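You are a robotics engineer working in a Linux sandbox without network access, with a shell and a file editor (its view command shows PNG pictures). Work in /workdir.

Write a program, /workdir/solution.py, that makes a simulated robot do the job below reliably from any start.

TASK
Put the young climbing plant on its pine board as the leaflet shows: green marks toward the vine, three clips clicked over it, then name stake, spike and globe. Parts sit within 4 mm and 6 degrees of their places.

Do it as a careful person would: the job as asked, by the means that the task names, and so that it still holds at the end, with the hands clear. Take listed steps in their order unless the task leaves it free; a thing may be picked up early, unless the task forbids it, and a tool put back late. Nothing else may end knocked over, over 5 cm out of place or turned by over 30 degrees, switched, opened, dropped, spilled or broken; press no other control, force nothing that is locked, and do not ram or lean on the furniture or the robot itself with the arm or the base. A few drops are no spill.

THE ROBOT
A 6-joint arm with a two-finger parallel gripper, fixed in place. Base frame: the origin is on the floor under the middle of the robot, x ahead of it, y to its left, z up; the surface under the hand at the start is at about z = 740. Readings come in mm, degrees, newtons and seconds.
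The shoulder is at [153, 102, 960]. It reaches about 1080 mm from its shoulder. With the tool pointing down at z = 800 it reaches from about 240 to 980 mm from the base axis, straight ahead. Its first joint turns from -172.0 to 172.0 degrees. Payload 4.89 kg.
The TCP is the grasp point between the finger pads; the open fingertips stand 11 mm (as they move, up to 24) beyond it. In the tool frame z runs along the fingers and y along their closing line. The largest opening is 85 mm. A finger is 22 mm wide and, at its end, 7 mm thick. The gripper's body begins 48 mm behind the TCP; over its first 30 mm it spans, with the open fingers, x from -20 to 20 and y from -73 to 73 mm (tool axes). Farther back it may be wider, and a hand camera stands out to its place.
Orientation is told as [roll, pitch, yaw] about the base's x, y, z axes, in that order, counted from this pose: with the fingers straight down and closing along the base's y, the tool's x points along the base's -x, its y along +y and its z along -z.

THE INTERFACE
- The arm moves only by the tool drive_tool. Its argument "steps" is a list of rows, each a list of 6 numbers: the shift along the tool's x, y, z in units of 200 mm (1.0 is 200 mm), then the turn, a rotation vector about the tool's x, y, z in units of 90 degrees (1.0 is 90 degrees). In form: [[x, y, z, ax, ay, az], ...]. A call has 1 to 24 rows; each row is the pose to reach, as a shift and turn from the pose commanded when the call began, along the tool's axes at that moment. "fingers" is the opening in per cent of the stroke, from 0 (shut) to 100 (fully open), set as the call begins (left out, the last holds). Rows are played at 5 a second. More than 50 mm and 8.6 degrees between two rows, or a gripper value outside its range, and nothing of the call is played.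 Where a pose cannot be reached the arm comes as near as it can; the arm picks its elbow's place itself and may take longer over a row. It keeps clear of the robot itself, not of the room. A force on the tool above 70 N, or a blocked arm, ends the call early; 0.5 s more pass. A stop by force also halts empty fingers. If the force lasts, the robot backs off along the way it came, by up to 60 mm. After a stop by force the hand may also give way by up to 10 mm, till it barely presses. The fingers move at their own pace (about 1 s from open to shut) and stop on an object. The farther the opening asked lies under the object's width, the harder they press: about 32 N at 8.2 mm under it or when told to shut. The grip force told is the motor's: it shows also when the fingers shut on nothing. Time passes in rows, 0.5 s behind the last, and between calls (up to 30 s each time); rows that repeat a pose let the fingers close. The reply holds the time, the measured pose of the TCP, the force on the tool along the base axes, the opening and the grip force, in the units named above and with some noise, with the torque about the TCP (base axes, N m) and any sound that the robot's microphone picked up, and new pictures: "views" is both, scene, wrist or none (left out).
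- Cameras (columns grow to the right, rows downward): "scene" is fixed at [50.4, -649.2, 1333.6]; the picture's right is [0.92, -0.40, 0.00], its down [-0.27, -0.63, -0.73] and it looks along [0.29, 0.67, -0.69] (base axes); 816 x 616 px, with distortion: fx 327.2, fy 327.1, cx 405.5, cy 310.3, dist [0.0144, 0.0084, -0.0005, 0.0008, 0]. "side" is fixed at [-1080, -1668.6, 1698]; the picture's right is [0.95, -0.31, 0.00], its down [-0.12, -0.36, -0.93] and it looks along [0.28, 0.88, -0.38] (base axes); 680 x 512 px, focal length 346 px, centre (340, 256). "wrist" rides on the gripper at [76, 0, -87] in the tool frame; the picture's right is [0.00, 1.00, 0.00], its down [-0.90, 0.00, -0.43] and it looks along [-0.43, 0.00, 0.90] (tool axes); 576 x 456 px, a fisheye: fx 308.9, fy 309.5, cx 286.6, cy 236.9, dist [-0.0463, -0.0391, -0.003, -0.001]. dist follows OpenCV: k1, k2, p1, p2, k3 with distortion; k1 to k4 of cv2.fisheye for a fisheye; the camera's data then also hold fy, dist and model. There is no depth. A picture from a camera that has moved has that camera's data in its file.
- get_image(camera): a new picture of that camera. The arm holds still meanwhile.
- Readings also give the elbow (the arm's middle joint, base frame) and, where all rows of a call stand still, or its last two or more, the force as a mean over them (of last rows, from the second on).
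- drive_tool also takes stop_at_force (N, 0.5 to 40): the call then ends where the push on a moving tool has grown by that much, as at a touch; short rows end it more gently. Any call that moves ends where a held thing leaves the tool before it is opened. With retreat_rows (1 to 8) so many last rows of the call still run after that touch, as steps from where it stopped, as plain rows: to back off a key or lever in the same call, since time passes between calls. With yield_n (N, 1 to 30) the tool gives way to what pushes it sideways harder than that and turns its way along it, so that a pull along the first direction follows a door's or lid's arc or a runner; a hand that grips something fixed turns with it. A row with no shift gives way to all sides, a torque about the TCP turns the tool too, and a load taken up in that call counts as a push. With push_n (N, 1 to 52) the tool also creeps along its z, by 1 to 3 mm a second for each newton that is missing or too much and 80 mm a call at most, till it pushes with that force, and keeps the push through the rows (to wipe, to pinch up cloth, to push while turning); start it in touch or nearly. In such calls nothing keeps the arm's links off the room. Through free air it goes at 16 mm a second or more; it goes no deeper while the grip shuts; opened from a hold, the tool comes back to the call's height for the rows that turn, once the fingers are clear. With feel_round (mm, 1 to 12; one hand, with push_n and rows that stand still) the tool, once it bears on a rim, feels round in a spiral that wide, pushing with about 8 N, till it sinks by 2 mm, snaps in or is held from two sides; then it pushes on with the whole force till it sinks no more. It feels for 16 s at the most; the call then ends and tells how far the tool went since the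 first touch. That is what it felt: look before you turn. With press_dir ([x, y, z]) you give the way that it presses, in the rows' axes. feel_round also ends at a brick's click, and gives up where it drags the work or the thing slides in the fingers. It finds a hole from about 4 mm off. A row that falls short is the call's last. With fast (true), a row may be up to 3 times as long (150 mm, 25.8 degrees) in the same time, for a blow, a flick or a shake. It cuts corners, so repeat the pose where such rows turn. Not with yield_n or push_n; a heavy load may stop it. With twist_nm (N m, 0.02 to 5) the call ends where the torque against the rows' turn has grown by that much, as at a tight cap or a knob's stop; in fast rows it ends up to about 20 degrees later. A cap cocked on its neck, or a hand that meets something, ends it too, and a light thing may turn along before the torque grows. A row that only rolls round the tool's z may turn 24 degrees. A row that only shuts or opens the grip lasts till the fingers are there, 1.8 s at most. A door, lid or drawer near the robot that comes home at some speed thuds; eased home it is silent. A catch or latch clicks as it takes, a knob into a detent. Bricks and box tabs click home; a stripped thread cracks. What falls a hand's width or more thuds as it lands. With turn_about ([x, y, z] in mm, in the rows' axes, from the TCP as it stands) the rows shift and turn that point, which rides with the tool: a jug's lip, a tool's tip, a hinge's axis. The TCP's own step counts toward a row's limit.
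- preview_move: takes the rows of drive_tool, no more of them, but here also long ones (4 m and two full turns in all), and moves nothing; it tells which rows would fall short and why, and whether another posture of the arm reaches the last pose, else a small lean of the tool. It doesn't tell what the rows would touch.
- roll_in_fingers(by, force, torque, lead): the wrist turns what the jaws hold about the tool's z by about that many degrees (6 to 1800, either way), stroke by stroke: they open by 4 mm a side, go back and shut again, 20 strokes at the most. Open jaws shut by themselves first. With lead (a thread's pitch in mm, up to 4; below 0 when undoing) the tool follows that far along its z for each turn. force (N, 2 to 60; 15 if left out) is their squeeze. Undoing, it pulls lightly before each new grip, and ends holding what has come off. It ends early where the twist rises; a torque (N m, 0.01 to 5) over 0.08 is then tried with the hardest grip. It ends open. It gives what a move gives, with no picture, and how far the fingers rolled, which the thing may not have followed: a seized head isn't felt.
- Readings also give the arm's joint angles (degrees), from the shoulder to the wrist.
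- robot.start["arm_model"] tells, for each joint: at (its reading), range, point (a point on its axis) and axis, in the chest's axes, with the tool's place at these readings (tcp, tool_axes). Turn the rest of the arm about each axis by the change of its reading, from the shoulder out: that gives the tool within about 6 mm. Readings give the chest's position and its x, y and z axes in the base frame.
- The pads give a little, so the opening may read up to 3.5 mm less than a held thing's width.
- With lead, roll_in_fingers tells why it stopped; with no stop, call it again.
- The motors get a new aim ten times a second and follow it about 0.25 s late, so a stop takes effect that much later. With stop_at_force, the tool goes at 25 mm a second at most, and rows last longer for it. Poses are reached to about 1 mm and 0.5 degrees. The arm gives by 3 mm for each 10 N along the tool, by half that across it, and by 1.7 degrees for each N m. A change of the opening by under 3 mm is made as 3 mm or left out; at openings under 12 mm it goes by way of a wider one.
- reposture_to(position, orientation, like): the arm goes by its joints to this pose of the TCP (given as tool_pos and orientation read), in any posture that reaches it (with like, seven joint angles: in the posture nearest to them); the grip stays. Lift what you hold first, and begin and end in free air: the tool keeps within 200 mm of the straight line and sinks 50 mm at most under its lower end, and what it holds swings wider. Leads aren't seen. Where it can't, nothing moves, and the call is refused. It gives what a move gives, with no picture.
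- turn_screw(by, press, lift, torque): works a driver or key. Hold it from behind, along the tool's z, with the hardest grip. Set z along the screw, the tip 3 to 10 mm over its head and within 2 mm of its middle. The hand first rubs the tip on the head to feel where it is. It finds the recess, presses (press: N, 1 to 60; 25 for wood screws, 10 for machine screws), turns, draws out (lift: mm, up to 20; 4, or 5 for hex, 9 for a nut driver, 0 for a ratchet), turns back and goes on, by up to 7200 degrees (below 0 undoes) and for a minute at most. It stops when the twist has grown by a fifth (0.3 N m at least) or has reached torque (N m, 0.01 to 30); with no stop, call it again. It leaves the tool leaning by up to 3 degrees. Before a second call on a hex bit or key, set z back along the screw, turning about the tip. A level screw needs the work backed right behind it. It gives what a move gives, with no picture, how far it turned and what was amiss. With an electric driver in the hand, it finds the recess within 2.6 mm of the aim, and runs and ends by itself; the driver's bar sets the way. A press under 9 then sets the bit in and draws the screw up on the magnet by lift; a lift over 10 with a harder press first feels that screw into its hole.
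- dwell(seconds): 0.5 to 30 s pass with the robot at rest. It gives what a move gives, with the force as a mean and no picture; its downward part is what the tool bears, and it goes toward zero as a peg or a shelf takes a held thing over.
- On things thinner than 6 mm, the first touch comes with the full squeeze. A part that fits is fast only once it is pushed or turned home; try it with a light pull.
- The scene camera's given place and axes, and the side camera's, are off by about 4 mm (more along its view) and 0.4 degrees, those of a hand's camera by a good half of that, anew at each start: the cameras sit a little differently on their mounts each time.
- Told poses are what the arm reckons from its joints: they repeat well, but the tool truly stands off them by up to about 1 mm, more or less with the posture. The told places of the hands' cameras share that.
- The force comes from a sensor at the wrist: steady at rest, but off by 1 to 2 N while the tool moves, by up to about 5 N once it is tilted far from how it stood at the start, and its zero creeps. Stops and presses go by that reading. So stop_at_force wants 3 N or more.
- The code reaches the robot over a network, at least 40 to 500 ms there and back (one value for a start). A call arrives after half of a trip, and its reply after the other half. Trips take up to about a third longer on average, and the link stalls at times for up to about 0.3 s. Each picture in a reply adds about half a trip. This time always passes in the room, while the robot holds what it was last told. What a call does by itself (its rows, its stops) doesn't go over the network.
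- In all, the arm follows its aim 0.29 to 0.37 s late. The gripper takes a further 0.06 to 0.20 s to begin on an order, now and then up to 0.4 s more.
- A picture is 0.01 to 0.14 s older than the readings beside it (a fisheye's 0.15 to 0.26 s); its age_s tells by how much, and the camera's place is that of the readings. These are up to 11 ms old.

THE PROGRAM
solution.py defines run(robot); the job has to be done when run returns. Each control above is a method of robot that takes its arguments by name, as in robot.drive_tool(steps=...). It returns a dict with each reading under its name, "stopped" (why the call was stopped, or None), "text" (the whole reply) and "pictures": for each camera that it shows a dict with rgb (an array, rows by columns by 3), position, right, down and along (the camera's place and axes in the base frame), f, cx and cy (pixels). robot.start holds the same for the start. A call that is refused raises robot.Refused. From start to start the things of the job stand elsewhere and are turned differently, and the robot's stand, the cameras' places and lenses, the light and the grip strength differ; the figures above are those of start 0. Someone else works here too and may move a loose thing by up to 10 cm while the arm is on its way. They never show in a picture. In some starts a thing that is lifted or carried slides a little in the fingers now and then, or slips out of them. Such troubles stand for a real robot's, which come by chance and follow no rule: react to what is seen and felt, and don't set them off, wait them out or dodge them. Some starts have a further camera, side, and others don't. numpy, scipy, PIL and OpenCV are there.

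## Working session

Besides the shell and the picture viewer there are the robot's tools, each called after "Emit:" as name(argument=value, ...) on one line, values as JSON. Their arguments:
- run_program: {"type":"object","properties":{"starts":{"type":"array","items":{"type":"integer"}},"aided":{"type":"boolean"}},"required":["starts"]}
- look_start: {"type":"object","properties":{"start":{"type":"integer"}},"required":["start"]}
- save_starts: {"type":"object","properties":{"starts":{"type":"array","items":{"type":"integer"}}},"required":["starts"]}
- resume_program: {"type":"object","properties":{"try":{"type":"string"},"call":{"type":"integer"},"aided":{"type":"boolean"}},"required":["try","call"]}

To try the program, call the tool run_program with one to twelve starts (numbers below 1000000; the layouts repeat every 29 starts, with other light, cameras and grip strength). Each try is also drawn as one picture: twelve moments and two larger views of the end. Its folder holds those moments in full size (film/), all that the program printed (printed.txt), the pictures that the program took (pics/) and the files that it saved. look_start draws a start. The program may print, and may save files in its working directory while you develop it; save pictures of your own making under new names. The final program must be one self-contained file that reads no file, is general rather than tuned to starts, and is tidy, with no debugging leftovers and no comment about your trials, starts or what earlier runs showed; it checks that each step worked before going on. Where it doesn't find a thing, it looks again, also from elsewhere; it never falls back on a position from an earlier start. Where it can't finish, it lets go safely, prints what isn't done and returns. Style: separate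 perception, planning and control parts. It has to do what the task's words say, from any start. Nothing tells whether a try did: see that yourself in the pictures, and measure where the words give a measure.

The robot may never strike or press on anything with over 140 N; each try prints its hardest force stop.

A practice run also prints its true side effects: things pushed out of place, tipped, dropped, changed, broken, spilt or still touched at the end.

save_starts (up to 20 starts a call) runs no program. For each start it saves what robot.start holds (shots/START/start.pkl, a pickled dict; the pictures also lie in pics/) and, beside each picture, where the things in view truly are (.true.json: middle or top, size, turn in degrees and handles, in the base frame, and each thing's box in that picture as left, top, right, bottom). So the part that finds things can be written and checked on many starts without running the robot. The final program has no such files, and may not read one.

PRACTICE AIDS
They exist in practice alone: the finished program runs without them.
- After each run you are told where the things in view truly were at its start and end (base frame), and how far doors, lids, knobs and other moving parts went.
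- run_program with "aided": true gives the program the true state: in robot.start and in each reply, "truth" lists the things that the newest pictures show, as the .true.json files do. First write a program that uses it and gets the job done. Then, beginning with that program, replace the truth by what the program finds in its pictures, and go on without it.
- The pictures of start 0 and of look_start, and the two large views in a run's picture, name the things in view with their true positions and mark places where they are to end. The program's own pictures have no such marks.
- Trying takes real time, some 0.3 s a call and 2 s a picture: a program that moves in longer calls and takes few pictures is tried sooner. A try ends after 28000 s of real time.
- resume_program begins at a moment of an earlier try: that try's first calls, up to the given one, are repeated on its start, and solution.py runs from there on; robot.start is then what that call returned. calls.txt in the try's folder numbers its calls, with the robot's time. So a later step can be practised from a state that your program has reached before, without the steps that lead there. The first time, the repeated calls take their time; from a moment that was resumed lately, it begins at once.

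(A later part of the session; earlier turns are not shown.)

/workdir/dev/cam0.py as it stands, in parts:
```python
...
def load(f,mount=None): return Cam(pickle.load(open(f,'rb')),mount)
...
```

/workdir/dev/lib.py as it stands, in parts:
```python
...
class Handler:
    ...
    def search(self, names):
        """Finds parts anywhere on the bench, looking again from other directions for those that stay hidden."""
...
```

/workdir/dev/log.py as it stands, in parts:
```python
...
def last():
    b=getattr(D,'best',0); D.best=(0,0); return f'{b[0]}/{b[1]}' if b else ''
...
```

```bash
cd /workdir && cat v/dall.txt; grep -v "move " runs/033_start21/printed.txt | cut -c1-130
```

```text
0 212c 76p 477s cpu 34 cl1:s0/17 bo:0/48 pl:0/34 cl1:0/21 cl2:1/12 cl3:s0/59 cl3:0/21 st:0/46 sp:0/17 gl:0/35 
1 204c 72p 468s cpu 32 bo:0/48 pl:0/34 cl1:0/21 cl2:0/14 cl3:s39/12 cl3:0/21 st:0/46 sp:0/16 gl:0/15 
2 233c 80p 542s cpu 42 cl1:s1/31 bo:0/39 pl:0/29 cl1:0/21 cl2:s1/12 cl2:0/21 cl3:s1/35 cl3:0/21 st:0/46 sp:0/29 gl:0/14 
3 229c 80p 524s cpu 39 cl1:s0/41 cl3:s8/12 bo:0/48 pl:0/34 cl1:0/21 cl2:0/21 cl3:s0/22 cl3:0/21 st:0/46 sp:0/20 gl:0/35 
4 237c 80p 548s cpu 47 cl1:s0/24 bo:0/48 pl:0/34 cl1:0/21 cl2:s1/27 cl2:0/21 cl3:s0/22 cl3:0/21 st:0/46 sp:0/32 gl:0/35 
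clip 3: the clip 3 cannot be grasped where it is
clip 3: the clip 3 cannot be grasped where it is
clip 3: the clip 3 cannot be grasped where it is
clip 3: the clip 3 cannot be grasped where it is
FAILED the clip 3 cannot be grasped where it is
5 111c 45p 256s cpu 24 bo:0/19 pl:0/34 cl1:0/21 cl2:3/29 
6 221c 76p 520s cpu 34 cl1:s26/30 cl3:s0/12 bo:0/18 pl:0/34 cl1:0/21 cl2:3/14 cl3:0/14 st:0/46 sp:0/57 gl:0/19 
7 229c 80p 524s cpu 40 cl2:s12/12 cl3:s0/49 bo:0/31 pl:0/34 cl1:0/17 cl2:0/21 cl3:s33/14 cl3:0/21 st:0/46 sp:0/56 gl:0/15 
8 233c 80p 543s cpu 32 cl2:s3/15 cl3:s14/22 bo:2/19 pl:0/34 cl1:0/21 cl2:0/21 cl3:s3/17 cl3:0/21 st:0/46 sp:0/24 gl:0/13 
9 214c 76p 504s cpu 33 cl2:s29/10 bo:0/11 pl:0/34 cl1:0/21 cl2:0/6 cl3:s0/22 cl3:0/21 st:0/46 sp:0/60 gl:0/14 
10 231c 80p 527s cpu 35 cl1:s15/12 cl2:s0/11 bo:0/40 pl:0/34 cl1:0/21 cl2:0/21 cl3:s15/29 cl3:0/21 st:0/46 sp:0/14 gl:0/29 
11 219c 76p 494s cpu 37 bo:0/48 pl:0/34 cl1:0/21 cl2:s1/22 cl2:0/21 cl3:s26/11 cl3:0/21 st:0/22 sp:0/13 gl:0/35 
12 218c 76p 505s cpu 43 cl2:s17/16 bo:0/30 pl:0/34 cl1:0/19 cl2:0/21 cl3:s37/23 cl3:0/21 st:4b/10 sp:0/48 gl:0/35 
13 235c 83p 538s cpu 39 cl1:s42/3 cl2:s1/12 bo:0/48 pl:0/34 cl1:0/21 cl2:0/21 cl3:0/21 sp:s0/20 st:0/46 sp:0/15 gl:2/23 
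14 230c 80p 542s cpu 47 cl1:s3/28 cl2:s1/29 bo:0/48 pl:0/34 cl1:0/21 cl2:0/21 cl3:3/21 st:0/46 sp:s2/60 sp:0/41 gl:0/35 
15 222c 76p 528s cpu 37 cl3:s1/25 bo:0/28 pl:1/24 cl1:0/21 cl2:3/7 cl3:s1/24 cl3:0/21 st:0/46 sp:0/25 gl:0/28 
16 205c 72p 481s cpu 50 cl1:s19/12 bo:0/30 pl:0/34 cl1:0/19 cl2:0/21 cl3:0/21 st:0/46 sp:0/18 gl:0/28 
17 210c 72p 499s cpu 46 cl2:s30/13 bo:4/12 pl:0/34 cl1:0/12 cl2:0/21 cl3:3/15 st:0/46 sp:0/19 gl:0/13 
18 227c 80p 510s cpu 42 cl1:s0/23 cl2:s0/51 cl3:s27/14 bo:0/36 pl:0/34 cl1:0/21 cl2:0/21 cl3:0/21 st:0/46 sp:0/18 gl:0/16 
19 230c 80p 526s cpu 45 cl2:s1/16 cl3:s1/31 bo:0/48 pl:0/34 cl1:0/21 cl2:0/21 cl3:s32/14 cl3:0/21 st:0/46 sp:0/26 gl:0/21 
20 216c 76p 489s cpu 41 cl2:s44/9 bo:0/48 pl:0/34 cl1:0/14 cl2:0/21 cl3:s1/54 cl3:0/21 st:0/46 sp:0/48 gl:0/25 
21 232c 80p 548s cpu 44 cl1:s1/5 cl3:s1/28 bo:0/48 pl:0/34 cl1:0/19 cl2:0/21 cl3:s36/19 cl3:0/21 st:6b/41 sp:0/18 gl:0/13 
22 228c 80p 516s cpu 54 cl1:s0/23 cl2:s3/23 bo:0/28 pl:0/34 cl1:0/21 cl2:0/21 cl3:s0/15 cl3:0/21 st:0/46 sp:0/27 gl:0/35 
[0 0s] ===== look cpu 1
[11 18s] find pot ok 0.97/221 e[-0.5  0.6 -0.2] y0.0 t0/0 find_bench
[11 18s] find board ok 1.0/48 e[-0.5  1.1 -0.6] y-0.2 t0/0 find_bench
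[11 18s] find plant ok 1.0/13 e[-0.7  0.1 -0.1] y-0.5 t0/0 find_bench
[11 18s] find clip 1 ok 0.96/44 e[-1.1  0.5 -1.2] y-0.7 t90/90 find_bench
[11 18s] find clip 2 ok 0.84/63 e[ 2.1 -0.5 -7.4] y1.3 t88/90 find_bench
[11 18s] find clip 3 ok 0.87/68 e[-0.6  0.1 -0.4] y-0.8 t90/90 find_bench
[11 18s] find stake ok 0.98/42 e[-1.5  0.  -1.2] y-1.2 t2/3 find_bench
[11 18s] find spike ok 0.9/53 e[-0.7  0.  -0.9] y0.0 t0/0 find_bench
[11 18s] find globe ok 0.96/55 e[-1.5  0.8 -0.6] y0.0 t0/0 find_bench
[13 34s] track pot ok 0.97/287 e[-0.4  0.3  0.2] y-0.1 t0/0 locate<find_bench
[15 38s] track pot ok 0.98/308 e[-0.5  0.2 -0.1] y-0.1 t0/0 locate<find_bench
[17 41s] track pot ok 0.92/293 e[-0.5  0.1  0. ] y-0.1 t0/0 locate<find_bench
[19 46s] track pot ok 0.99/307 e[-0.3  0.2 -0.1] y-0.1 t0/0 locate<find_bench
[21 51s] track pot ok 0.89/282 e[-0.3  0.2 -0. ] y-0.1 t0/0 locate<find_bench
[21 51s] track board ok 1.0/49 e[-0.   0.1 -1. ] y-0.3 t-0/0 find_bench
[21 51s] track plant ok 0.96/156 e[-0.5 -0.6  0.1] y-0.4 t0/0 find_bench
[21 51s] track clip 1 ok 0.95/46 e[-0.3 -0.2 -0.8] y-0.7 t90/90 find_bench
[21 51s] track clip 2 ok 0.83/51 e[ 2.5 -1.  -5.6] y1.4 t88/90 find_bench
[21 51s] track clip 3 ok 0.83/68 e[-0.3 -0.6 -0.3] y-0.6 t90/90 find_bench
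[21 51s] track stake ok 0.98/41 e[-0.7 -0.6 -1. ] y-1.2 t2/3 find_bench
[21 51s] track spike ok 0.94/41 e[ 0.1 -0.6 -0.9] y0.0 t0/0 find_bench
[21 51s] track globe ok 0.98/43 e[-0.5  0.1 -0.3] y0.0 t0/0 find_bench
[21 51s] mount [0.2 0.7 1.1] [-0.0, -0.09, -0.14] mat [ 794.8 -117.1  749. ] 44.8
[21 51s] ===== pot cpu 27
[24 63s] track pot ok 0.97/236 e[-0.4 -0.1  0.3] y-0.2 t0/0 turn_pot
[31 78s] track pot ok 0.98/314 e[-0.1  0.4  0.4] y0.2 t0/0 locate<turn_pot
[33 83s] track pot ok 0.98/298 e[-0.   0.4  0.3] y0.2 t0/0 locate<turn_pot
[33 83s] ===== clearing cpu 30
[35 89s] track clip 1 ok 0.96/117 e[-0.7 -0.4 -0.2] y0.1 t90/90 locate<make_room
[35 89s] PICK clip 1 s1 tilt 0 room 29
[38 96s] track clip 1 ok 0.99/176 e[-0.6 -0.7 -1.2] y0.2 t90/90 pick<pick
[45 107s] weigh clip 1 ok 0.96/227 e[-0.7 -0.8 -1.4] y-0.1 t89/90 d [ 0.2  0.5 -0.  -0.1  1.4 -0.1] pick<pick
[48 118s] weigh clip 1 ok 0.98/225 e[-0.3 -0.5 -1.7] y-0.2 t90/92 d [-0.6 -0.6 -0.3 -0.   1.2 -0.2] lay_down<make_room
[57 140s] track clip 3 ok 0.87/114 e[-0.7 -0.4 -0.2] y0.2 t90/90 locate<make_room
[57 140s] PICK clip 3 s1 tilt 0 room 3
[61 152s] track clip 3 ok 0.91/174 e[-0.  -0.5 -1.4] y0.1 t90/90 pick<pick
[68 163s] weigh clip 3 ok 0.96/226 e[-0.  -0.4 -1.7] y-0.1 t89/90 d [ 0.3 -0.2 -0.8  0.4  0.5 -0.1] pick<pick
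[72 180s] weigh clip 3 ok 0.95/225 e[-0.8 -0.7 -1.2] y0.1 t90/91 d [-0.1 -0.7 -0.8  0.3  0.6 -0.3] lay_down<make_room
[78 190s] ===== board cpu 39
[81 198s] track board ok 0.97/235 e[-0.5 -0.1 -1. ] y-0.3 t-0/0 locate<take
[81 198s] PICK board 0 tilt 0 room 45
[85 208s] track board ok 0.96/162 e[-0.4 -0.4 -0.7] y-0.2 t0/0 pick<pick
[92 220s] weigh board ok 0.97/120 e[-0.4 -0.9 -0.2] y-0.3 t0/0 d [ 0.1  0.8  0.   0.1  0.  -0.3] pick<pick
[94 226s] weigh board ok 0.92/120 e[ 0.4  0.  -1.6] y0.2 t90/90 d [-0.7 -0.2 -0.2  0.   0.2 -0.2] insert<seat
[94 226s] track pot ok 0.99/111 e[0.6 0.8 0.5] y0.1 t0/0 sight_seat<insert
[98 231s] weigh board ok 0.94/120 e[ 0.2  0.1 -1. ] y0.7 t90/90 d [-0.7 -0.2 -0.2  0.   0.2 -0.2] insert<seat
[98 231s] track pot ok 0.98/145 e[0.4 0.5 0.6] y-0.1 t0/0 sight_seat<insert
[106 246s] track pot ok 0.9/262 e[0.3 0.5 0.3] y0.2 t0/0 sits<seat
[106 246s] track board ok 0.86/122 e[-0.4 -0.1 -1.2] y0.6 t90/90 sits<seat
[106 246s] SITS board True [1.2 0.6]
[106 246s] ===== plant cpu 42
[108 250s] track plant ok 0.87/126 e[-0.4 -0.8 -0.1] y0.2 t0/0 locate<take
[108 250s] PICK plant 0 tilt 0 room 34
[111 256s] track pot NO 1.0/5 e[0.3 0.5 0.3] y0.2 t0/0 follow<pick
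[111 256s] find pot NO 0/0  follow<pick
[111 256s] track plant ok 0.8/101 e[-0.8 -1.8  0.2] y-0.6 t0/0 pick<pick
[118 268s] weigh plant ok 0.78/92 e[-2.3 -2.5  0.1] y0.9 t1/0 d [ 0.9 -0.4 -0.7  0.1 -0.9  0.7] pick<pick
[120 274s] weigh plant ok 0.76/86 e[-0.9 -3.9 -0. ] y0.8 t0/1 d [ 0.8  0.1 -0.6  0.2 -1.1  0.5] insert<seat
[120 274s] track pot ok 0.96/116 e[0.2 0.6 0.3] y0.3 t0/0 sight_seat<insert
[123 278s] weigh plant ok 0.69/93 e[-0.6 -4.3 -0.2] y0.8 t0/1 d [ 0.9 -0.4 -0.7  0.2 -1.4  0.8] insert<seat
[123 278s] track pot ok 0.96/194 e[0.2 0.3 0.3] y0.2 t0/0 sight_seat<insert
[131 292s] track pot ok 0.9/200 e[-0.1  0.2  0.3] y0.3 t0/0 sits<seat
[131 292s] track plant ok 0.8/91 e[ 1.1 -1.3  0.5] y1.1 t1/0 sits<seat
[131 292s] SITS plant True [1.7 0.7]
[131 292s] ===== clip 1 cpu 46
[134 302s] track clip 1 ok 0.89/134 e[-0.5 -0.3 -0.5] y0.3 t90/90 locate<take
[134 302s] PICK clip 1 0 tilt 0 room 20
[137 309s] track clip 1 ok 0.98/146 e[-0.5 -0.5 -0.7] y0.2 t90/90 pick<pick
[144 320s] weigh clip 1 ok 1.0/26 e[ 0.6 -0.8 -1.7] y-1.0 t89/90 d [ 0.2 -0.3 -1.9  0.   0.5 -0.1] pick<pick
[147 331s] weigh clip 1 ok 0.88/26 e[-0.1  0.  -1.6] y-0.3 t90/91 d [ 0.5 -0.1 -1.7  0.1  0.1 -0.1] insert<seat
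[147 331s] track board ok 0.86/36 e[ 0.2 -0.7 -0.9] y-0.1 t89/89 sight_seat<insert
[151 336s] weigh clip 1 ok 0.85/26 e[ 0.6  0.4 -0.9] y-0.2 t90/90 d [ 0.5 -0.1 -1.7  0.1  0.1 -0.1] insert<seat
[151 336s] track board ok 0.85/32 e[ 0.6 -0.2 -0.9] y-0.3 t89/89 sight_seat<insert
[163 352s] weigh clip 1 ok 0.85/27 e[ 0.   0.2 -1.4] y-0.4 t89/89 d [ 0.5 -0.1 -1.7  0.1  0.1 -0.1] is_home<insert
[163 352s] track board ok 0.86/29 e[ 0.   0.1 -0.8] y0.1 t88/89 sight_seat<is_home
[166 357s] track board ok 0.86/65 e[ 0.4  0.7 -0.7] y0.3 t89/89 sits<seat
[166 357s] track clip 1 ok 0.93/82 e[ 0.9  2.  -1.6] y0.1 t89/89 sits<seat
[166 357s] SITS clip 1 True [1.3 0.4]
[169 368s] track board ok 0.79/81 e[-0.1 -0.6 -0.7] y0.0 t89/89 sight_seat<click
[169 368s] track clip 1 ok 0.79/92 e[ 0.1 -0.3 -1.3] y2.0 t89/89 click<fit_clip
[178 394s] ===== clip 2 cpu 56
[181 404s] track clip 2 ok 0.95/141 e[-0.6 -0.4 -0.2] y0.3 t90/90 locate<take
[181 404s] PICK clip 2 0 tilt 0 room 20
[184 410s] track clip 2 ok 0.96/146 e[-0.4 -0.5 -1.3] y0.0 t90/90 pick<pick
[191 422s] weigh clip 2 ok 1.0/26 e[-0.   0.5 -0.9] y-0.3 t90/90 d [ 0. -0.  0. -0.  0. -0.] pick<pick
[193 427s] weigh clip 2 ok 0.9/26 e[-0.3  0.5 -0.7] y-0.1 t89/89 d [-0.1 -0.3 -0.6 -0.2  0.1 -0. ] insert<seat
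[193 427s] track board ok 0.79/59 e[ 0.1 -0.  -1. ] y1.0 t89/90 sight_seat<insert
[197 431s] weigh clip 2 ok 0.91/26 e[-0.3  0.3 -1.5] y-0.1 t89/89 d [-0.1 -0.3 -0.6 -0.2  0.1 -0. ] insert<seat
[197 431s] track board ok 0.85/57 e[-0.1  0.  -0.8] y2.1 t90/90 sight_seat<insert
[209 448s] weigh clip 2 ok 0.84/26 e[-0.3 -0.1 -1.3] y-0.2 t90/89 d [ 0.  -0.  -0.2  0.2 -0.  -0. ] is_home<insert
[209 448s] track board ok 0.83/52 e[ 0.   1.  -1.1] y0.1 t89/89 sight_seat<is_home
[212 452s] track board ok 0.74/92 e[-0.3  0.5 -0.9] y2.0 t90/90 sits<seat
[212 452s] track clip 2 ok 0.94/65 e[ 0.2  0.8 -1.4] y-0.4 t89/90 sits<seat
[212 452s] SITS clip 2 True [1.3 2.7]
[215 464s] track board ok 0.89/137 e[ 0.8 -0.9 -1.1] y0.1 t90/90 sight_seat<click
[215 464s] track clip 2 ok 0.77/145 e[ 1.1 -1.3 -1.1] y0.1 t89/90 click<fit_clip
[224 490s] ===== clip 3 cpu 64
[227 503s] track clip 3 ok 0.98/198 e[-0.4  0.3 -0.7] y0.2 t90/90 locate<take
[227 503s] PICK clip 3 s36 tilt 0 room 17
[230 508s] track clip 3 ok 0.99/197 e[ 0.1  0.2 -1.3] y0.1 t90/90 pick<pick
[237 519s] weigh clip 3 ok 0.98/268 e[ 1.1  0.2 -1.8] y-0.4 t89/90 d [ 0.6 -1.5 -0.3 -0.6  0.2 -0.4] pick<pick
[240 531s] weigh clip 3 ok 0.98/272 e[ 0.4 -1.2 -1.5] y-0.7 t90/91 d [ 0.6 -1.5 -0.3 -0.6  0.2 -0.4] lay_down<make_room
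[248 544s] track clip 3 ok 0.91/136 e[-0.2 -0.6 -0.1] y0.4 t90/90 locate<take
[248 544s] PICK clip 3 0 tilt 0 room 21
[251 550s] track clip 3 ok 0.96/147 e[-0.  -0.3 -1.1] y0.4 t90/90 pick<pick
[258 561s] weigh clip 3 ok 1.0/26 e[ 0.4 -0.3 -1.7] y-0.5 t89/90 d [ 0.4 -0.1 -0.8 -0.4  0.7  0. ] pick<pick
[261 572s] weigh clip 3 ok 0.87/26 e[ 0.7  0.  -1.3] y-0.0 t90/90 d [ 0.4 -0.1 -0.8 -0.4  0.7  0. ] insert<seat
[261 572s] track board ok 0.81/72 e[ 0.5  0.7 -1.1] y0.5 t89/90 sight_seat<insert
[265 576s] weigh clip 3 ok 0.9/26 e[ 0.5 -0.1 -1.4] y-0.5 t89/90 d [ 0.4 -0.1 -0.8 -0.4  0.7  0. ] insert<seat
[265 576s] track board ok 0.76/74 e[ 0.4 -0.3 -1.2] y-0.4 t90/90 sight_seat<insert
[277 593s] weigh clip 3 ok 0.9/26 e[-0.1  0.5 -1.9] y-0.3 t90/91 d [ 0.4 -0.1 -0.8 -0.4  0.7  0. ] is_home<insert
[277 593s] track board ok 0.79/76 e[ 0.   0.9 -1.5] y0.8 t89/89 sight_seat<is_home
[280 597s] track board ok 0.76/108 e[-0.   1.1 -1.6] y0.7 t90/90 sits<seat
[280 597s] track clip 3 ok 0.95/81 e[ 0.5  1.8 -1.5] y0.1 t87/90 sits<seat
[280 597s] SITS clip 3 True [0.7 2.8]
[283 607s] track board ok 0.9/136 e[-0.6 -0.5 -1.6] y-0.2 t90/90 sight_seat<click
[283 607s] track clip 3 ok 0.83/118 e[ 1.5 -2.1 -1.8] y0.5 t87/90 click<fit_clip
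[291 623s] ===== stake cpu 77
[294 632s] track stake ok 0.9/150 e[-0.8 -0.5 -1.3] y-0.0 t5/6 locate<take
[296 635s] track stake ok 0.9/101 e[-0.3 -0.7 -0.9] y-0.4 t6/6 locate<take
[296 635s] PICK stake 6 tilt 6 room 44
[299 639s] track stake ok 0.93/146 e[-0.4 -0.6 -1.1] y-0.3 t5/6 pick<pick
[306 651s] weigh stake ok 0.81/227 e[ 0.5 -0.5 -1.5] y0.0 t8/8 d [ 1.1 -0.1 -0.2  0.2 -0.2  0.4] pick<pick
[308 655s] weigh stake ok 0.93/240 e[-0.2  0.1 -1.3] y-0.4 t0/1 d [ 0.9  0.3  0.1  0.3 -0.1  0.7] insert<seat
[308 655s] track pot ok 0.86/145 e[0.4 1.3 0.3] y0.3 t0/0 sight_seat<insert
[315 663s] weigh stake ok 0.89/240 e[ 0.6  0.8 -1.3] y0.5 t0/1 d [ 0.8  0.  -0.4  0.2  0.   1. ] insert<seat
[315 663s] track pot ok 0.87/176 e[0.  0.8 0.2] y0.4 t0/0 sight_seat<insert
[324 678s] track pot ok 0.81/93 e[0.6 1.  0.4] y0.4 t0/0 sits<seat
[324 678s] track stake ok 0.94/111 e[-0.1 -1.9 -0.5] y-1.1 t4/4 sits<seat
[324 678s] SITS stake True [2.5 4.2]
[324 678s] ===== spike cpu 80
[326 682s] track spike ok 0.94/150 e[-1.3 -1.7 -0.5] y0.0 t0/0 locate<take
[326 682s] PICK spike 0 tilt 0 room 21
[329 688s] track spike ok 0.9/172 e[-0.3 -1.  -1.7] y0.0 t0/0 pick<pick
[336 699s] weigh spike ok 0.87/198 e[-0.9 -1.  -2.1] y0.0 t2/0 d [-0.4  0.1  0.3  0.5 -1.3 -0.2] pick<pick
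[338 703s] weigh spike ok 0.86/200 e[-1.2 -2.5 -1.1] y0.0 t1/2 d [-1.2  0.4  0.6  0.7 -2.3 -0.1] insert<seat
[338 703s] track pot ok 0.77/136 e[-0.4  0.2  0.4] y0.7 t0/0 sight_seat<insert
[345 712s] weigh spike ok 0.84/200 e[-1.5 -2.6 -1.7] y0.0 t0/3 d [-1.2  0.4  0.6  0.7 -2.3 -0.1] insert<seat
[345 712s] track pot ok 0.83/142 e[-0.5  0.2  0.3] y0.5 t0/0 sight_seat<insert
[353 724s] track pot ok 0.74/99 e[-0.6  0.6  0.2] y1.6 t0/0 sits<seat
[353 724s] track spike ok 0.84/78 e[-1.2 -0.3 -1.5] y0.0 t1/0 sits<seat
[353 724s] SITS spike True [1.5 1. ]
[353 724s] ===== globe cpu 82
[355 727s] track globe ok 0.97/159 e[-0.9 -0.2 -0.8] y0.0 t0/0 locate<take
[355 727s] PICK globe 0 tilt 0 room 15
[358 734s] track globe ok 0.93/179 e[-0.6 -0.1 -1.1] y0.0 t0/0 pick<pick
[365 745s] weigh globe ok 0.81/250 e[-0.  -0.5 -1.2] y0.0 t3/0 d [-1.4  0.4 -0.1  0.4  2.8  0. ] pick<pick
[367 750s] weigh globe ok 0.86/250 e[-0.1 -0.6 -1. ] y0.0 t1/3 d [-2.4  0.3 -0.4  0.3  3.6 -0.1] insert<seat
[367 750s] track pot ok 0.81/98 e[-0.2  0.3  0.4] y1.0 t0/0 sight_seat<insert
[367 750s] track spike ok 0.95/73 e[-0.6 -0.6 -1.3] y0.0 t1/0 sight_seat<insert
[374 759s] weigh globe ok 0.81/250 e[-0.3 -0.5 -0.3] y0.0 t12/15 d [-2.4  0.3 -0.4  0.3  3.6 -0.1] insert<seat
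[374 759s] track pot ok 0.95/54 e[0.  0.6 0.3] y0.2 t0/0 sight_seat<insert
[374 759s] track spike ok 0.94/63 e[-1.2 -1.5 -1.5] y0.0 t1/0 sight_seat<insert
[381 771s] track pot ok 0.87/55 e[-0.4  0.7  0.3] y-13.9 t0/0 sits<seat
[381 771s] track globe ok 0.78/123 e[-1.4 -1.1 -0.1] y0.0 t12/0 sits<seat
[381 771s] SITS globe False [ 6.2 12.4]
[383 775s] track globe ok 0.92/94 e[-3.4 -3.9  0.7] y0.0 t9/0 locate<take
[383 775s] PICK globe 0 tilt 0 room 38
[386 782s] track globe ok 0.8/118 e[-3. -1. -1.] y0.0 t6/0 pick<pick
[386 782s] PICK FAILED
[388 787s] track globe ok 0.94/91 e[-3.5 -1.2 -0.1] y0.0 t5/0 locate<take
[388 787s] PICK globe 0 tilt 0 room 13
[392 797s] track pot NO 0.47/113 e[-0.4  0.7  0.3] y-13.9 t0/0 follow<pick
[392 797s] find pot ok 0.71/57 e[11.7 -5.  -9.3] y29.9 t3/0 follow<pick
[392 797s] track globe NO 0.02/200 e[-85.2  33.5 -10.6] y0.0 t4/0 pick<pick
[392 797s] PICK FAILED
globe: could not get a clear look at the globe
globe: could not get a clear look at the globe
globe: could not get a clear look at the globe
globe: could not get a clear look at the globe
Not done: globe
[392 797s] END cpu 464
```

```bash
cd /workdir && tail -n 6 v/dall.txt; cat > dev/lg.sh <<'E'
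#!/bin/bash
# lg.sh RUN [from to]: the log without the routine lines
python3 - "$@" <<'P'
import sys,glob,re
for d in sorted(glob.glob(f'/workdir/runs/{sys.argv[1]}*')):
    print('##',d.split('/')[-1]); lo,hi=(int(sys.argv[2]),int(sys.argv[3])) if len(sys.argv)>3 else (None,None)
    for l in open(d+'/printed.txt'):
        l=l.rstrip(); m=re.match(r'\[(\d+) ',l)
        if lo is not None:
            if m: k=int(m.group(1))
            if lo<=k<=hi: print(l[:150])
            continue
        e=re.search(r'e\[([^\]]*)\] y(-?[\d.]+)',l); big=e and (max(abs(float(x)) for x in e.group(1).split())>(3.2 if 'plant' not in l else 5) or abs(float(e.group(2)))>3)
        odd=' move ' in l and (('heard' in l and 'snap' not in l) or ('stopped' in l and 'insert' not in l))
        if not m or big or odd or re.search(r' NO |FAILED|SITS.*False|END|PICK .* s\d',l): print(l[:150])
P
E
chmod +x dev/lg.sh; dev/lg.sh 033_start14
```

```text
17 210c 72p 499s cpu 46 cl2:s30/13 bo:4/12 pl:0/34 cl1:0/12 cl2:0/21 cl3:3/15 st:0/46 sp:0/19 gl:0/13 
18 227c 80p 510s cpu 42 cl1:s0/23 cl2:s0/51 cl3:s27/14 bo:0/36 pl:0/34 cl1:0/21 cl2:0/21 cl3:0/21 st:0/46 sp:0/18 gl:0/16 
19 230c 80p 526s cpu 45 cl2:s1/16 cl3:s1/31 bo:0/48 pl:0/34 cl1:0/21 cl2:0/21 cl3:s32/14 cl3:0/21 st:0/46 sp:0/26 gl:0/21 
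20 216c 76p 489s cpu 41 cl2:s44/9 bo:0/48 pl:0/34 cl1:0/14 cl2:0/21 cl3:s1/54 cl3:0/21 st:0/46 sp:0/48 gl:0/25 
21 232c 80p 548s cpu 44 cl1:s1/5 cl3:s1/28 bo:0/48 pl:0/34 cl1:0/19 cl2:0/21 cl3:s36/19 cl3:0/21 st:6b/41 sp:0/18 gl:0/13 
22 228c 80p 516s cpu 54 cl1:s0/23 cl2:s3/23 bo:0/28 pl:0/34 cl1:0/21 cl2:0/21 cl3:s0/15 cl3:0/21 st:0/46 sp:0/27 gl:0/35 
## 033_start14
[21 50s] track spike ok 0.83/50 e[ 3.6 -1.7 -3.3] y0.0 t90/89 find_bench
[35 88s] PICK clip 1 s3 tilt 0 room 30
[56 130s] PICK clip 2 s1 tilt 0 room 30
[59 136s] track stake ok 0.85/111 e[0.7 5.8 0. ] y0.4 t6/3 follow<pick
[69 159s] track clip 1 ok 0.91/112 e[ 3.3 -2.3 -0.2] y-0.4 t90/90 follow<lay_down
[107 233s] track pot NO 0.03/37 e[ 1.7 -0.2 -0.2] y0.1 t0/0 follow<pick
[107 233s] find pot NO 0/0  follow<pick
[135 293s] track clip 3 ok 0.76/88 e[-5.8 -9.9 -4.8] y-19.9 t75/90 follow<pick
[163 335s] SITS clip 1 False [6.  1.2]
[177 365s] track board ok 0.84/45 e[ 1.4 -0.1 -1.6] y3.7 t89/89 sight_seat<insert
[181 369s] track board ok 0.86/25 e[ 0.4 -0.2 -1.4] y4.1 t89/89 sight_seat<insert
[191 383s] track board ok 0.83/27 e[ 1.8  0.9 -1.4] y3.8 t88/89 sight_seat<is_home
[213 413s] track board ok 0.88/66 e[ 1.9  1.1 -1.3] y-4.5 t89/89 sits<seat
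[230 462s] track stake ok 0.93/55 e[-1.8  3.6  1. ] y1.7 t7/5 follow<pick
[272 548s] track stake ok 0.66/38 e[-1.8  6.2  0.7] y0.5 t9/5 follow<look_at
[275 556s] track stake NO 0.08/11 e[-1.8  6.2  0.7] y0.5 t9/5 follow<pick
[275 556s] find stake ok 0.43/62 e[-115.8 -176.7  -55.3] y27.1 t87/5 follow<pick
[318 638s] track stake ok 0.58/161 e[-120.2 -184.1  -73. ] y-51.2 t76/6 locate<take
[320 642s] track stake NO 0.29/186 e[-120.2 -184.1  -73. ] y-51.2 t76/6 locate<take
[320 642s] find stake NO 0.99/11  locate<take
[360 714s] SITS stake False [1.7 5.3]
[390 761s] track stake ok 0.95/111 e[-1.2 -3.7 -0.7] y1.2 t6/4 sits<seat
[390 761s] SITS stake False [2.8 6.1]
[422 810s] SITS stake False [1.1 5.6]
stake: the stake does not sit right
[454 861s] track stake ok 0.95/114 e[-1.7 -3.7 -0.5] y2.1 t6/4 sits<seat
[454 861s] SITS stake False [2.4 7.3]
[486 910s] track stake ok 0.97/113 e[-1.4 -5.1 -0.4] y2.9 t6/2 sits<seat
[486 910s] SITS stake False [2.  7.5]
[520 965s] PICK spike s2 tilt 0 room 60
[523 971s] PICK FAILED
[525 975s] PICK spike s2 tilt 0 room 60
spike: found no place to put down the spike
spike: found no way to bring the spike to the pot
spike: found no way to bring the spike to the pot
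spike: found no way to bring the spike to the pot
Not done: spike, globe
[535 992s] END cpu 101
```

View /workdir/runs/033_start21/film.png

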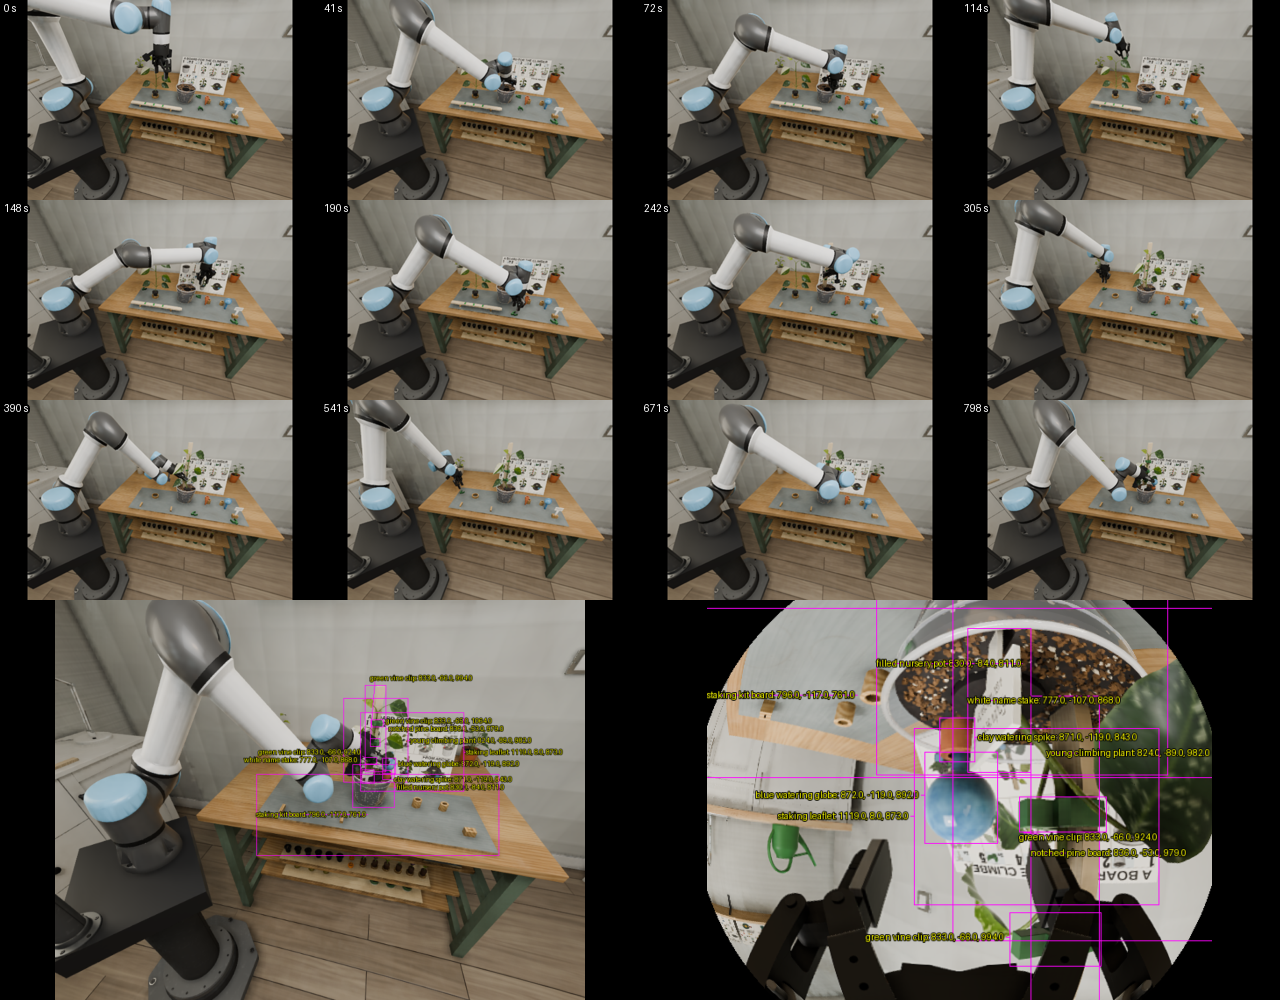

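```bash
cd /workdir && tail -n 6 v/dall.txt; cat > dev/jumps.py <<'E'
import sys,glob,pickle,numpy as np
for d in sorted(x for a in sys.argv[1:] for x in glob.glob(f'/workdir/runs/{a}*')):
    meta=pickle.load(open(d+'/meta.pkl','rb')); last={}; print('##',d.split('/')[-1]); clips=[]; held_since={}
    for k in [k for k in meta if isinstance(k,int)]:
        m=meta[k]; held=m['state']['held']
        for t in m['truth'] or []:
            n=t['name']; c=np.array(t['centre'])
            if 'mailer' in n or 'pack' in n: continue
            if 'clip' in n:
                if np.linalg.norm(c-m['tool_pos'])<45 or c[2]>900 or any(np.linalg.norm(c-x)<4 for x in clips): continue
                clips.append(c)
                if k>12: print(k,'clip at',c,t['tilt'],m['where'])
                continue
            if n in last and np.linalg.norm(c-last[n][1])>4 and not any(held_since.get(w,-1)>=last[n][0] for w in n.split()+['plant']*('climbing' in n)) and not (held and held in n):
                print(last[n][0],'->',k,n,last[n][1],'->',c,t['tilt'],m['where'])
            last[n]=(k,c)
        if held: held_since[held]=k
E
python3 dev/jumps.py 031 033; dev/lg.sh 033_start14 140 200 | cut -c1-135
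```

```text
18 227c 80p 510s cpu 42 cl1:s0/23 cl2:s0/51 cl3:s27/14 bo:0/36 pl:0/34 cl1:0/21 cl2:0/21 cl3:0/21 st:0/46 sp:0/18 gl:0/16 
19 230c 80p 526s cpu 45 cl2:s1/16 cl3:s1/31 bo:0/48 pl:0/34 cl1:0/21 cl2:0/21 cl3:s32/14 cl3:0/21 st:0/46 sp:0/26 gl:0/21 
20 216c 76p 489s cpu 41 cl2:s44/9 bo:0/48 pl:0/34 cl1:0/14 cl2:0/21 cl3:s1/54 cl3:0/21 st:0/46 sp:0/48 gl:0/25 
21 232c 80p 548s cpu 44 cl1:s1/5 cl3:s1/28 bo:0/48 pl:0/34 cl1:0/19 cl2:0/21 cl3:s36/19 cl3:0/21 st:6b/41 sp:0/18 gl:0/13 
22 228c 80p 516s cpu 54 cl1:s0/23 cl2:s3/23 bo:0/28 pl:0/34 cl1:0/21 cl2:0/21 cl3:s0/15 cl3:0/21 st:0/46 sp:0/27 gl:0/35 
23 188c 68p 430s cpu 37 bo:0/48 pl:0/34 cl1:0/17 cl2:0/21 cl3:0/21 st:0/46 sp:0/18 gl:0/23 
## 031_start0
104 -> 116 notched pine board [ 597. -257.  979.] -> [ 598. -253.  979.] 89 is_home<insert<seat<fit_clip
122 -> 134 notched pine board [ 600. -254.  979.] -> [ 597. -257.  979.] 90 look_at<locate<take<seat
156 clip at [617.  89. 756.] 90 look_at<locate<take<seat
222 clip at [ 422. -425.  756.] 90 look_at<locate<take<seat
## 033_start14
56 clip at [ 435. -337.  756.] 90 look_at<locate<make_room<clear_round_pot
78 clip at [ 498. -399.  756.] 90 look_at<locate<take<seat
135 clip at [ 437. -495.  756.] 90 pick<pick<take<seat
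148 -> 160 notched pine board [ 593. -236.  979.] -> [ 598. -233.  979.] 89 is_home<insert<seat<fit_clip
168 -> 175 notched pine board [ 595. -232.  979.] -> [ 598. -230. 1007.] 88 pick<pick<take<seat
175 -> 177 notched pine board [ 598. -230. 1007.] -> [ 598. -236.  979.] 89 insert<seat<fit_clip
198 -> 210 notched pine board [ 594. -235.  979.] -> [ 598. -229.  979.] 89 is_home<insert<seat<fit_clip
198 -> 210 young climbing plant [ 574. -268.  980.] -> [ 576. -264.  980.] 0 is_home<insert<seat<fit_clip
216 -> 227 notched pine board [ 599. -230.  979.] -> [ 596. -233.  979.] 90 look_at<locate<take<seat
## 033_start21
57 clip at [612. 245. 756.] 90 look_at<locate<make_room<clear_round_pot
81 clip at [ 761. -260.  756.] 90 look_at<locate<take<seat
248 clip at [567. 201. 756.] 90 look_at<locate<take<seat
388 -> 392 young climbing plant [829. -92. 980.] -> [824. -89. 982.] 2 pick<pick<take<seat
## 033_start14
[140 302s]  move grip<pick<pick F [0.5 0.5 1.6] w 11.9 g 40.5 p [412.5, -319.3, 774.3]
[142 304s] weigh clip 1 ok 0.96/27 e[-1.   1.1 -0.5] y1.3 t88/90 d [ 1.4 -0.3  0.1 -0.3  1.4  0. ] pick<pick
[143 310s]  move travel<seat<fit_clip F [-2.3 -1.6  0.4] w 11.9 g 40.8 p [539.3, -321.7, 940.4]
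[144 310s] weigh clip 1 ok 0.79/27 e[-1.1 -1.2 -0.8] y1.9 t90/92 d [ 1.4 -0.3  0.1 -0.3  1.4  0. ] insert<seat
[144 310s] track board ok 0.85/35 e[ 2.2  0.3 -1.6] y-0.2 t90/90 sight_seat<insert
[148 314s] weigh clip 1 ok 0.88/27 e[-1.  -1.6 -1.5] y0.9 t90/91 d [ 1.1 -0.3  0.1 -0.3  0.9  0. ] insert<seat
[148 314s] track board ok 0.84/32 e[ 1.8 -0.4 -1.6] y-0.4 t90/90 sight_seat<insert
[152 321s]  move line<insert<seat F [-2.8 -1.4 -0.8] w 11.9 g 40.8 p [569.5, -298.3, 940.7]
[153 322s]  move line<insert<seat F [-2.7 -1.8 -0.7] w 11.9 g 40.7 p [574.4, -291.6, 940.7]
[154 324s]  move line<insert<seat F [-2.4 -1.5 -1. ] w 11.9 g 41.2 p [570.9, -289.1, 941.0]
[155 325s]  move line<insert<seat F [-2.9 -1.4 -0.3] w 11.9 g 41.0 p [566.5, -286.0, 941.2]
[156 327s]  move line<insert<seat F [-2.  -1.4  0.4] w 11.9 g 40.9 p [563.0, -281.6, 941.0]
[157 328s]  move line<insert<seat F [-2.7 -1.4  0. ] w 11.9 g 40.7 p [565.8, -280.1, 940.6]
[158 329s]  move line<insert<seat F [-4.5 -3.6  2.7] w 11.9 g 41.1 p [568.8, -275.2, 941.4]
[159 331s]  move line<insert<seat F [-4.7 -3.7  2.4] w 11.9 g 40.1 p [570.5, -273.1, 941.5]
[160 331s] weigh clip 1 ok 0.89/27 e[-1.4 -2.6 -1.2] y0.6 t89/91 d [ 0.6 -0.5  0.2 -0.2  0.8 -0.1] is_home<insert
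[160 331s] track board ok 0.85/27 e[ 2.3  0.8 -1.8] y0.3 t88/89 sight_seat<is_home
[161 334s]  move grip<release<insert F [-2.8 -1.4 -0.4] w 25.5 g 0.1 p [570.3, -273.4, 941.7]
[163 335s] track board ok 0.88/63 e[ 2.3  1.4 -1.5] y0.2 t88/89 sits<seat
[163 335s] track clip 1 ok 0.95/69 e[-0.5 -2.5 -1.2] y1.2 t89/89 sits<seat
[163 335s] SITS clip 1 False [6.  1.2]
[165 342s] track clip 1 ok 0.89/75 e[ 0.5 -0.8 -1.4] y1.9 t88/89 locate<take
[165 342s] PICK clip 1 0 tilt 0 room 60
[166 345s]  move grip<travel<pick F [-0.7 -0.5  0.1] w 25.5 g 0.1 p [459.7, -193.9, 1019.4]
[168 352s] track clip 1 ok 0.95/146 e[ 1.1 -1.1 -1.7] y0.0 t88/89 pick<pick
[172 358s]  move line<pick<pick F [-3.  -1.9  0.1] w 25.5 g 0.1 p [570.9, -270.2, 942.7]
[173 360s]  move grip<pick<pick F [-3.1 -1.8 -0.3] w 11.9 g 40.6 p [570.9, -270.2, 942.7]
[175 362s] weigh clip 1 ok 0.85/28 e[ 1.5 -1.2 -1.6] y-1.3 t88/89 d [ 0.3 -1.   0.1 -0.7 -0.3 -0.1] pick<pick
[177 365s] weigh clip 1 ok 0.86/28 e[ 1.3 -0.8 -1.8] y-1.8 t88/88 d [ 0.3 -1.   0.1 -0.7 -0.3 -0.1] insert<seat
[177 365s] track board ok 0.84/45 e[ 1.4 -0.1 -1.6] y3.7 t89/89 sight_seat<insert
[181 369s] weigh clip 1 ok 0.82/27 e[ 1.4 -0.9 -1.6] y-1.6 t89/89 d [ 0.3 -1.   0.1 -0.7 -0.3 -0.1] insert<seat
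[181 369s] track board ok 0.86/25 e[ 0.4 -0.2 -1.4] y4.1 t89/89 sight_seat<insert
[185 376s]  move line<insert<seat F [-3.3 -1.4 -0.8] w 11.9 g 41.1 p [574.0, -297.9, 942.3]
[186 377s]  move line<insert<seat F [-2.5 -0.8 -0.9] w 11.9 g 40.8 p [578.8, -290.0, 942.3]
[187 379s]  move line<insert<seat F [-0.4 -2.3 -0.3] w 11.9 g 40.7 p [575.9, -288.4, 942.7]
[188 380s]  move line<insert<seat F [-1.3 -2.   0. ] w 11.9 g 40.9 p [571.4, -284.5, 942.5]
[189 382s]  move line<insert<seat F [-0.9 -3.2  0.1] w 11.9 g 41.0 p [567.2, -281.3, 942.5]
[190 383s]  move line<insert<seat F [-1.9 -2.1  0.2] w 11.9 g 40.9 p [568.7, -280.1, 942.2] stopped in row 2: the force on the tool cha
[191 383s] weigh clip 1 ok 0.75/41 e[ 1.  -1.2 -1.6] y-1.5 t89/89 d [ 0.3 -1.   0.1 -0.7 -0.3 -0.1] is_home<insert
[191 383s] track board ok 0.83/27 e[ 1.8  0.9 -1.4] y3.8 t88/89 sight_seat<is_home
[198 392s] weigh clip 1 ok 0.81/31 e[ 0.4 -1.3 -1.2] y-0.9 t89/89 d [ 0.3 -1.   0.1 -0.7 -0.3 -0.1] insert<seat
[198 392s] track board ok 0.86/29 e[ 2.8  1.3 -1.5] y1.1 t89/90 sight_seat<insert
```

```bash
cd /workdir && dev/lg.sh 033_start14 0 139 | grep -v " move " | cut -c1-110; cat runs/033_start14/pics/002_wrist.json | head -50 | tr -d ' \n'; ls runs/033_start14 runs/033_start14/pics | head -20
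```

```text
## 033_start14
[0 0s] ===== look cpu 1
[11 18s] find pot ok 0.97/221 e[-0.5 -1.  -0.3] y0.6 t0/0 find_bench
[11 18s] find board ok 0.96/246 e[-0.6 -1.2 -1. ] y0.1 t-0/0 find_bench
[11 18s] find plant ok 0.95/160 e[-1.1 -0.7 -0.3] y-0.4 t0/0 find_bench
[11 18s] find clip 1 ok 0.78/60 e[-1.  -1.2 -0.8] y-0.4 t90/90 find_bench
[11 18s] find clip 2 ok 0.83/46 e[-0.8 -1.  -1.3] y-0.1 t90/90 find_bench
[11 18s] find clip 3 ok 0.76/44 e[-0.7 -1.4 -0.1] y0.1 t90/90 find_bench
[11 18s] find stake ok 0.78/12 e[-1.1 -0.3 -0.1] y-1.2 t3/3 find_bench
[11 18s] find spike ok 0.25/6 e[ 2.  -1.9 -2.9] y0.0 t87/89 find_bench
[11 18s] find globe ok 0.9/41 e[-0.3 -0.9 -0.7] y0.0 t0/0 find_bench
[13 34s] track pot ok 0.98/343 e[0.1 0.2 0.5] y0.4 t0/0 locate<find_bench
[15 37s] track pot ok 0.96/304 e[ 0.3 -0.5 -0.9] y0.5 t0/0 locate<find_bench
[17 41s] track pot ok 0.96/281 e[ 0.2 -0.3 -0.8] y0.4 t0/0 locate<find_bench
[19 46s] track board ok 0.98/62 e[ 1.6 -0.5 -1.2] y-0.4 t1/0 follow<look_at
[19 46s] track pot ok 0.84/308 e[ 0.6 -0.3 -0.9] y0.3 t0/0 locate<find_bench
[21 50s] track pot ok 0.71/282 e[ 0.6 -0.3 -0.7] y0.3 t0/0 locate<find_bench
[21 50s] track board ok 0.98/222 e[ 1.3 -0.7 -0.7] y-0.0 t-0/0 find_bench
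[21 50s] track plant ok 0.95/160 e[ 0.6 -0.7  0.1] y-0.8 t0/0 find_bench
[21 50s] track clip 1 ok 0.88/37 e[ 0.4 -0.8 -0.9] y-0.4 t90/90 find_bench
[21 50s] track clip 2 ok 0.93/49 e[ 0.6 -0.5 -1.4] y-0.3 t90/90 find_bench
[21 50s] track clip 3 ok 0.83/40 e[ 0.8 -0.8 -0.3] y-0.2 t90/90 find_bench
[21 50s] track stake ok 0.96/35 e[ 0.1  1.  -0.1] y-1.2 t4/3 find_bench
[21 50s] track spike ok 0.83/50 e[ 3.6 -1.7 -3.3] y0.0 t90/89 find_bench
[21 50s] track globe ok 1.0/35 e[ 1.  -0.8 -0.8] y0.0 t0/0 find_bench
[21 50s] mount [-2.2  1.   1.9] [-0.13, 0.09, 0.11] mat [ 530.4 -260.6  749. ] -0.0
[21 50s] ===== pot cpu 25
[24 63s] track pot ok 0.96/236 e[ 0.6 -0.1  1.1] y0.2 t0/0 turn_pot
[31 79s] track pot ok 0.96/318 e[ 0.8 -0.8  0.4] y-0.2 t0/0 locate<turn_pot
[33 83s] track pot ok 0.95/299 e[ 0.9 -0.8  0.3] y-0.2 t0/0 locate<turn_pot
[33 83s] ===== clearing cpu 29
[35 88s] track clip 1 ok 0.94/146 e[-0.  -0.6 -0.2] y-0.4 t90/90 locate<make_room
[35 88s] PICK clip 1 s3 tilt 0 room 30
[38 94s] track clip 1 ok 0.85/129 e[ 0.1 -0.4 -0.4] y-0.5 t90/90 pick<pick
[45 104s] weigh clip 1 ok 0.98/163 e[ 0.6  0.4 -0.9] y0.0 t89/90 d [ 0.4 -0.   0.1 -0.5  0.7 -0.1] pick<pick
[47 110s] weigh clip 1 ok 0.96/186 e[ 2.1  0.1 -0.6] y-0.0 t90/91 d [ 1.4  1.  -0.3 -0.6  0.6 -0.4] lay_down<m
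[56 130s] track clip 1 ok 0.96/78 e[ 1.1 -2.1 -0.1] y-0.7 t90/90 follow<look_at
[56 130s] track clip 2 ok 0.98/142 e[-0.4 -0.3 -0.4] y0.4 t90/90 locate<make_room
[56 130s] PICK clip 2 s1 tilt 0 room 30
[59 136s] track stake ok 0.85/111 e[0.7 5.8 0. ] y0.4 t6/3 follow<pick
[59 136s] track clip 2 ok 0.91/177 e[ 0.2 -0.7 -1.5] y0.3 t90/90 pick<pick
[66 147s] weigh clip 2 ok 0.96/229 e[ 0.5 -1.8 -1.5] y-0.9 t90/90 d [-0.4  1.1 -0.3 -0.2  0.5  0.4] pick<pick
[69 159s] weigh clip 2 ok 0.94/228 e[ 1.5 -0.3 -1.9] y0.3 t89/90 d [ 0.9  0.7 -0.8 -0.5  1.   1.1] lay_down<ma
[69 159s] track clip 1 ok 0.91/112 e[ 3.3 -2.3 -0.2] y-0.4 t90/90 follow<lay_down
[75 169s] ===== board cpu 34
[78 178s] track board ok 0.98/257 e[ 0.8 -0.9 -0.8] y-0.0 t0/0 locate<take
[78 178s] PICK board 0 tilt 0 room 46
[81 185s] track board ok 0.96/165 e[ 1.1 -1.  -1.1] y-0.1 t-0/0 pick<pick
[88 196s] weigh board ok 0.9/121 e[ 1.2 -1.1 -1.3] y-0.5 t-0/0 d [ 1.  -2.3 -0.5 -0.4 -0.2 -0.5] pick<pick
[90 203s] weigh board ok 0.86/122 e[ 1.4 -0.8 -1.5] y2.3 t90/90 d [ 0.1 -2.4 -1.2 -0.4 -0.2 -1.3] insert<seat
[90 203s] track pot ok 0.99/107 e[ 1.5 -1.2  0.3] y-0.1 t0/0 sight_seat<insert
[94 207s] weigh board ok 0.92/124 e[ 0.7 -0.1 -1.2] y1.2 t90/90 d [ 0.3 -2.3 -0.9 -0.5 -0.3 -2. ] insert<seat
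[94 207s] track pot ok 0.99/142 e[ 1.5 -0.7  0.2] y-0.3 t0/0 sight_seat<insert
[102 222s] track pot ok 0.91/259 e[ 1.7 -0.2 -0.2] y0.1 t0/0 sits<seat
[102 222s] track board ok 0.87/124 e[ 0.6 -1.  -1.6] y0.2 t90/90 sits<seat
[102 222s] SITS board True [1.2 1. ]
[102 222s] ===== plant cpu 38
[104 227s] track plant ok 0.83/126 e[ 1.1 -1.1 -0.2] y0.4 t0/0 locate<take
[104 227s] PICK plant 0 tilt 0 room 34
[107 233s] track pot NO 0.03/37 e[ 1.7 -0.2 -0.2] y0.1 t0/0 follow<pick
[107 233s] find pot NO 0/0  follow<pick
[107 233s] track plant ok 0.79/100 e[ 0.6 -1.3  0. ] y-0.3 t0/0 pick<pick
[114 246s] weigh plant ok 0.72/89 e[-0.5 -0.9  0.2] y0.4 t1/0 d [-0.5 -0.5  0.3  0.1 -0.3  0.6] pick<pick
[117 258s] weigh plant ok 0.72/89 e[ 0.7 -2.3 -0.3] y0.1 t0/1 d [-1.1 -1.6 -0.3 -0.2 -0.4 -0.4] insert<seat
[117 258s] track pot ok 0.95/116 e[ 1.4 -0.5 -0.1] y0.1 t0/0 sight_seat<insert
[121 263s] weigh plant ok 0.69/89 e[ 0.8 -1.7 -0.6] y0.2 t1/1 d [-1.1 -1.6 -0.3 -0.2 -0.4 -0.4] insert<seat
[121 263s] track pot ok 0.97/193 e[ 1.6  0.  -0. ] y0.1 t0/0 sight_seat<insert
[129 276s] track pot ok 0.88/195 e[ 1.5 -0.1 -0.2] y0.0 t0/0 sits<seat
[129 276s] track plant ok 0.79/87 e[ 2.2 -2.2 -0.1] y0.2 t1/0 sits<seat
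[129 276s] SITS plant True [1.9 1.5]
[129 276s] ===== clip 1 cpu 46
[132 286s] track clip 1 ok 0.96/107 e[ 0.3 -1.2 -0.1] y-0.5 t90/90 locate<take
[132 286s] PICK clip 1 0 tilt 0 room 21
[135 293s] track clip 3 ok 0.76/88 e[-5.8 -9.9 -4.8] y-19.9 t75/90 follow<pick
[135 293s] track clip 1 ok 0.95/147 e[ 0.5 -1.2 -0.8] y-0.5 t90/90 pick<pick
runs/033_start14:
calls.txt
film
film.png
meta.pkl
pics
printed.txt
solution.py

runs/033_start14/pics:
000_scene.json
000_scene.png
000_side.json
000_side.png
000_wrist.json
000_wrist.png
003_wrist.json
003_wrist.png
006_wrist.json
006_wrist.pngcat: runs/033_start14/pics/002_wrist.json: No such file or directory
```

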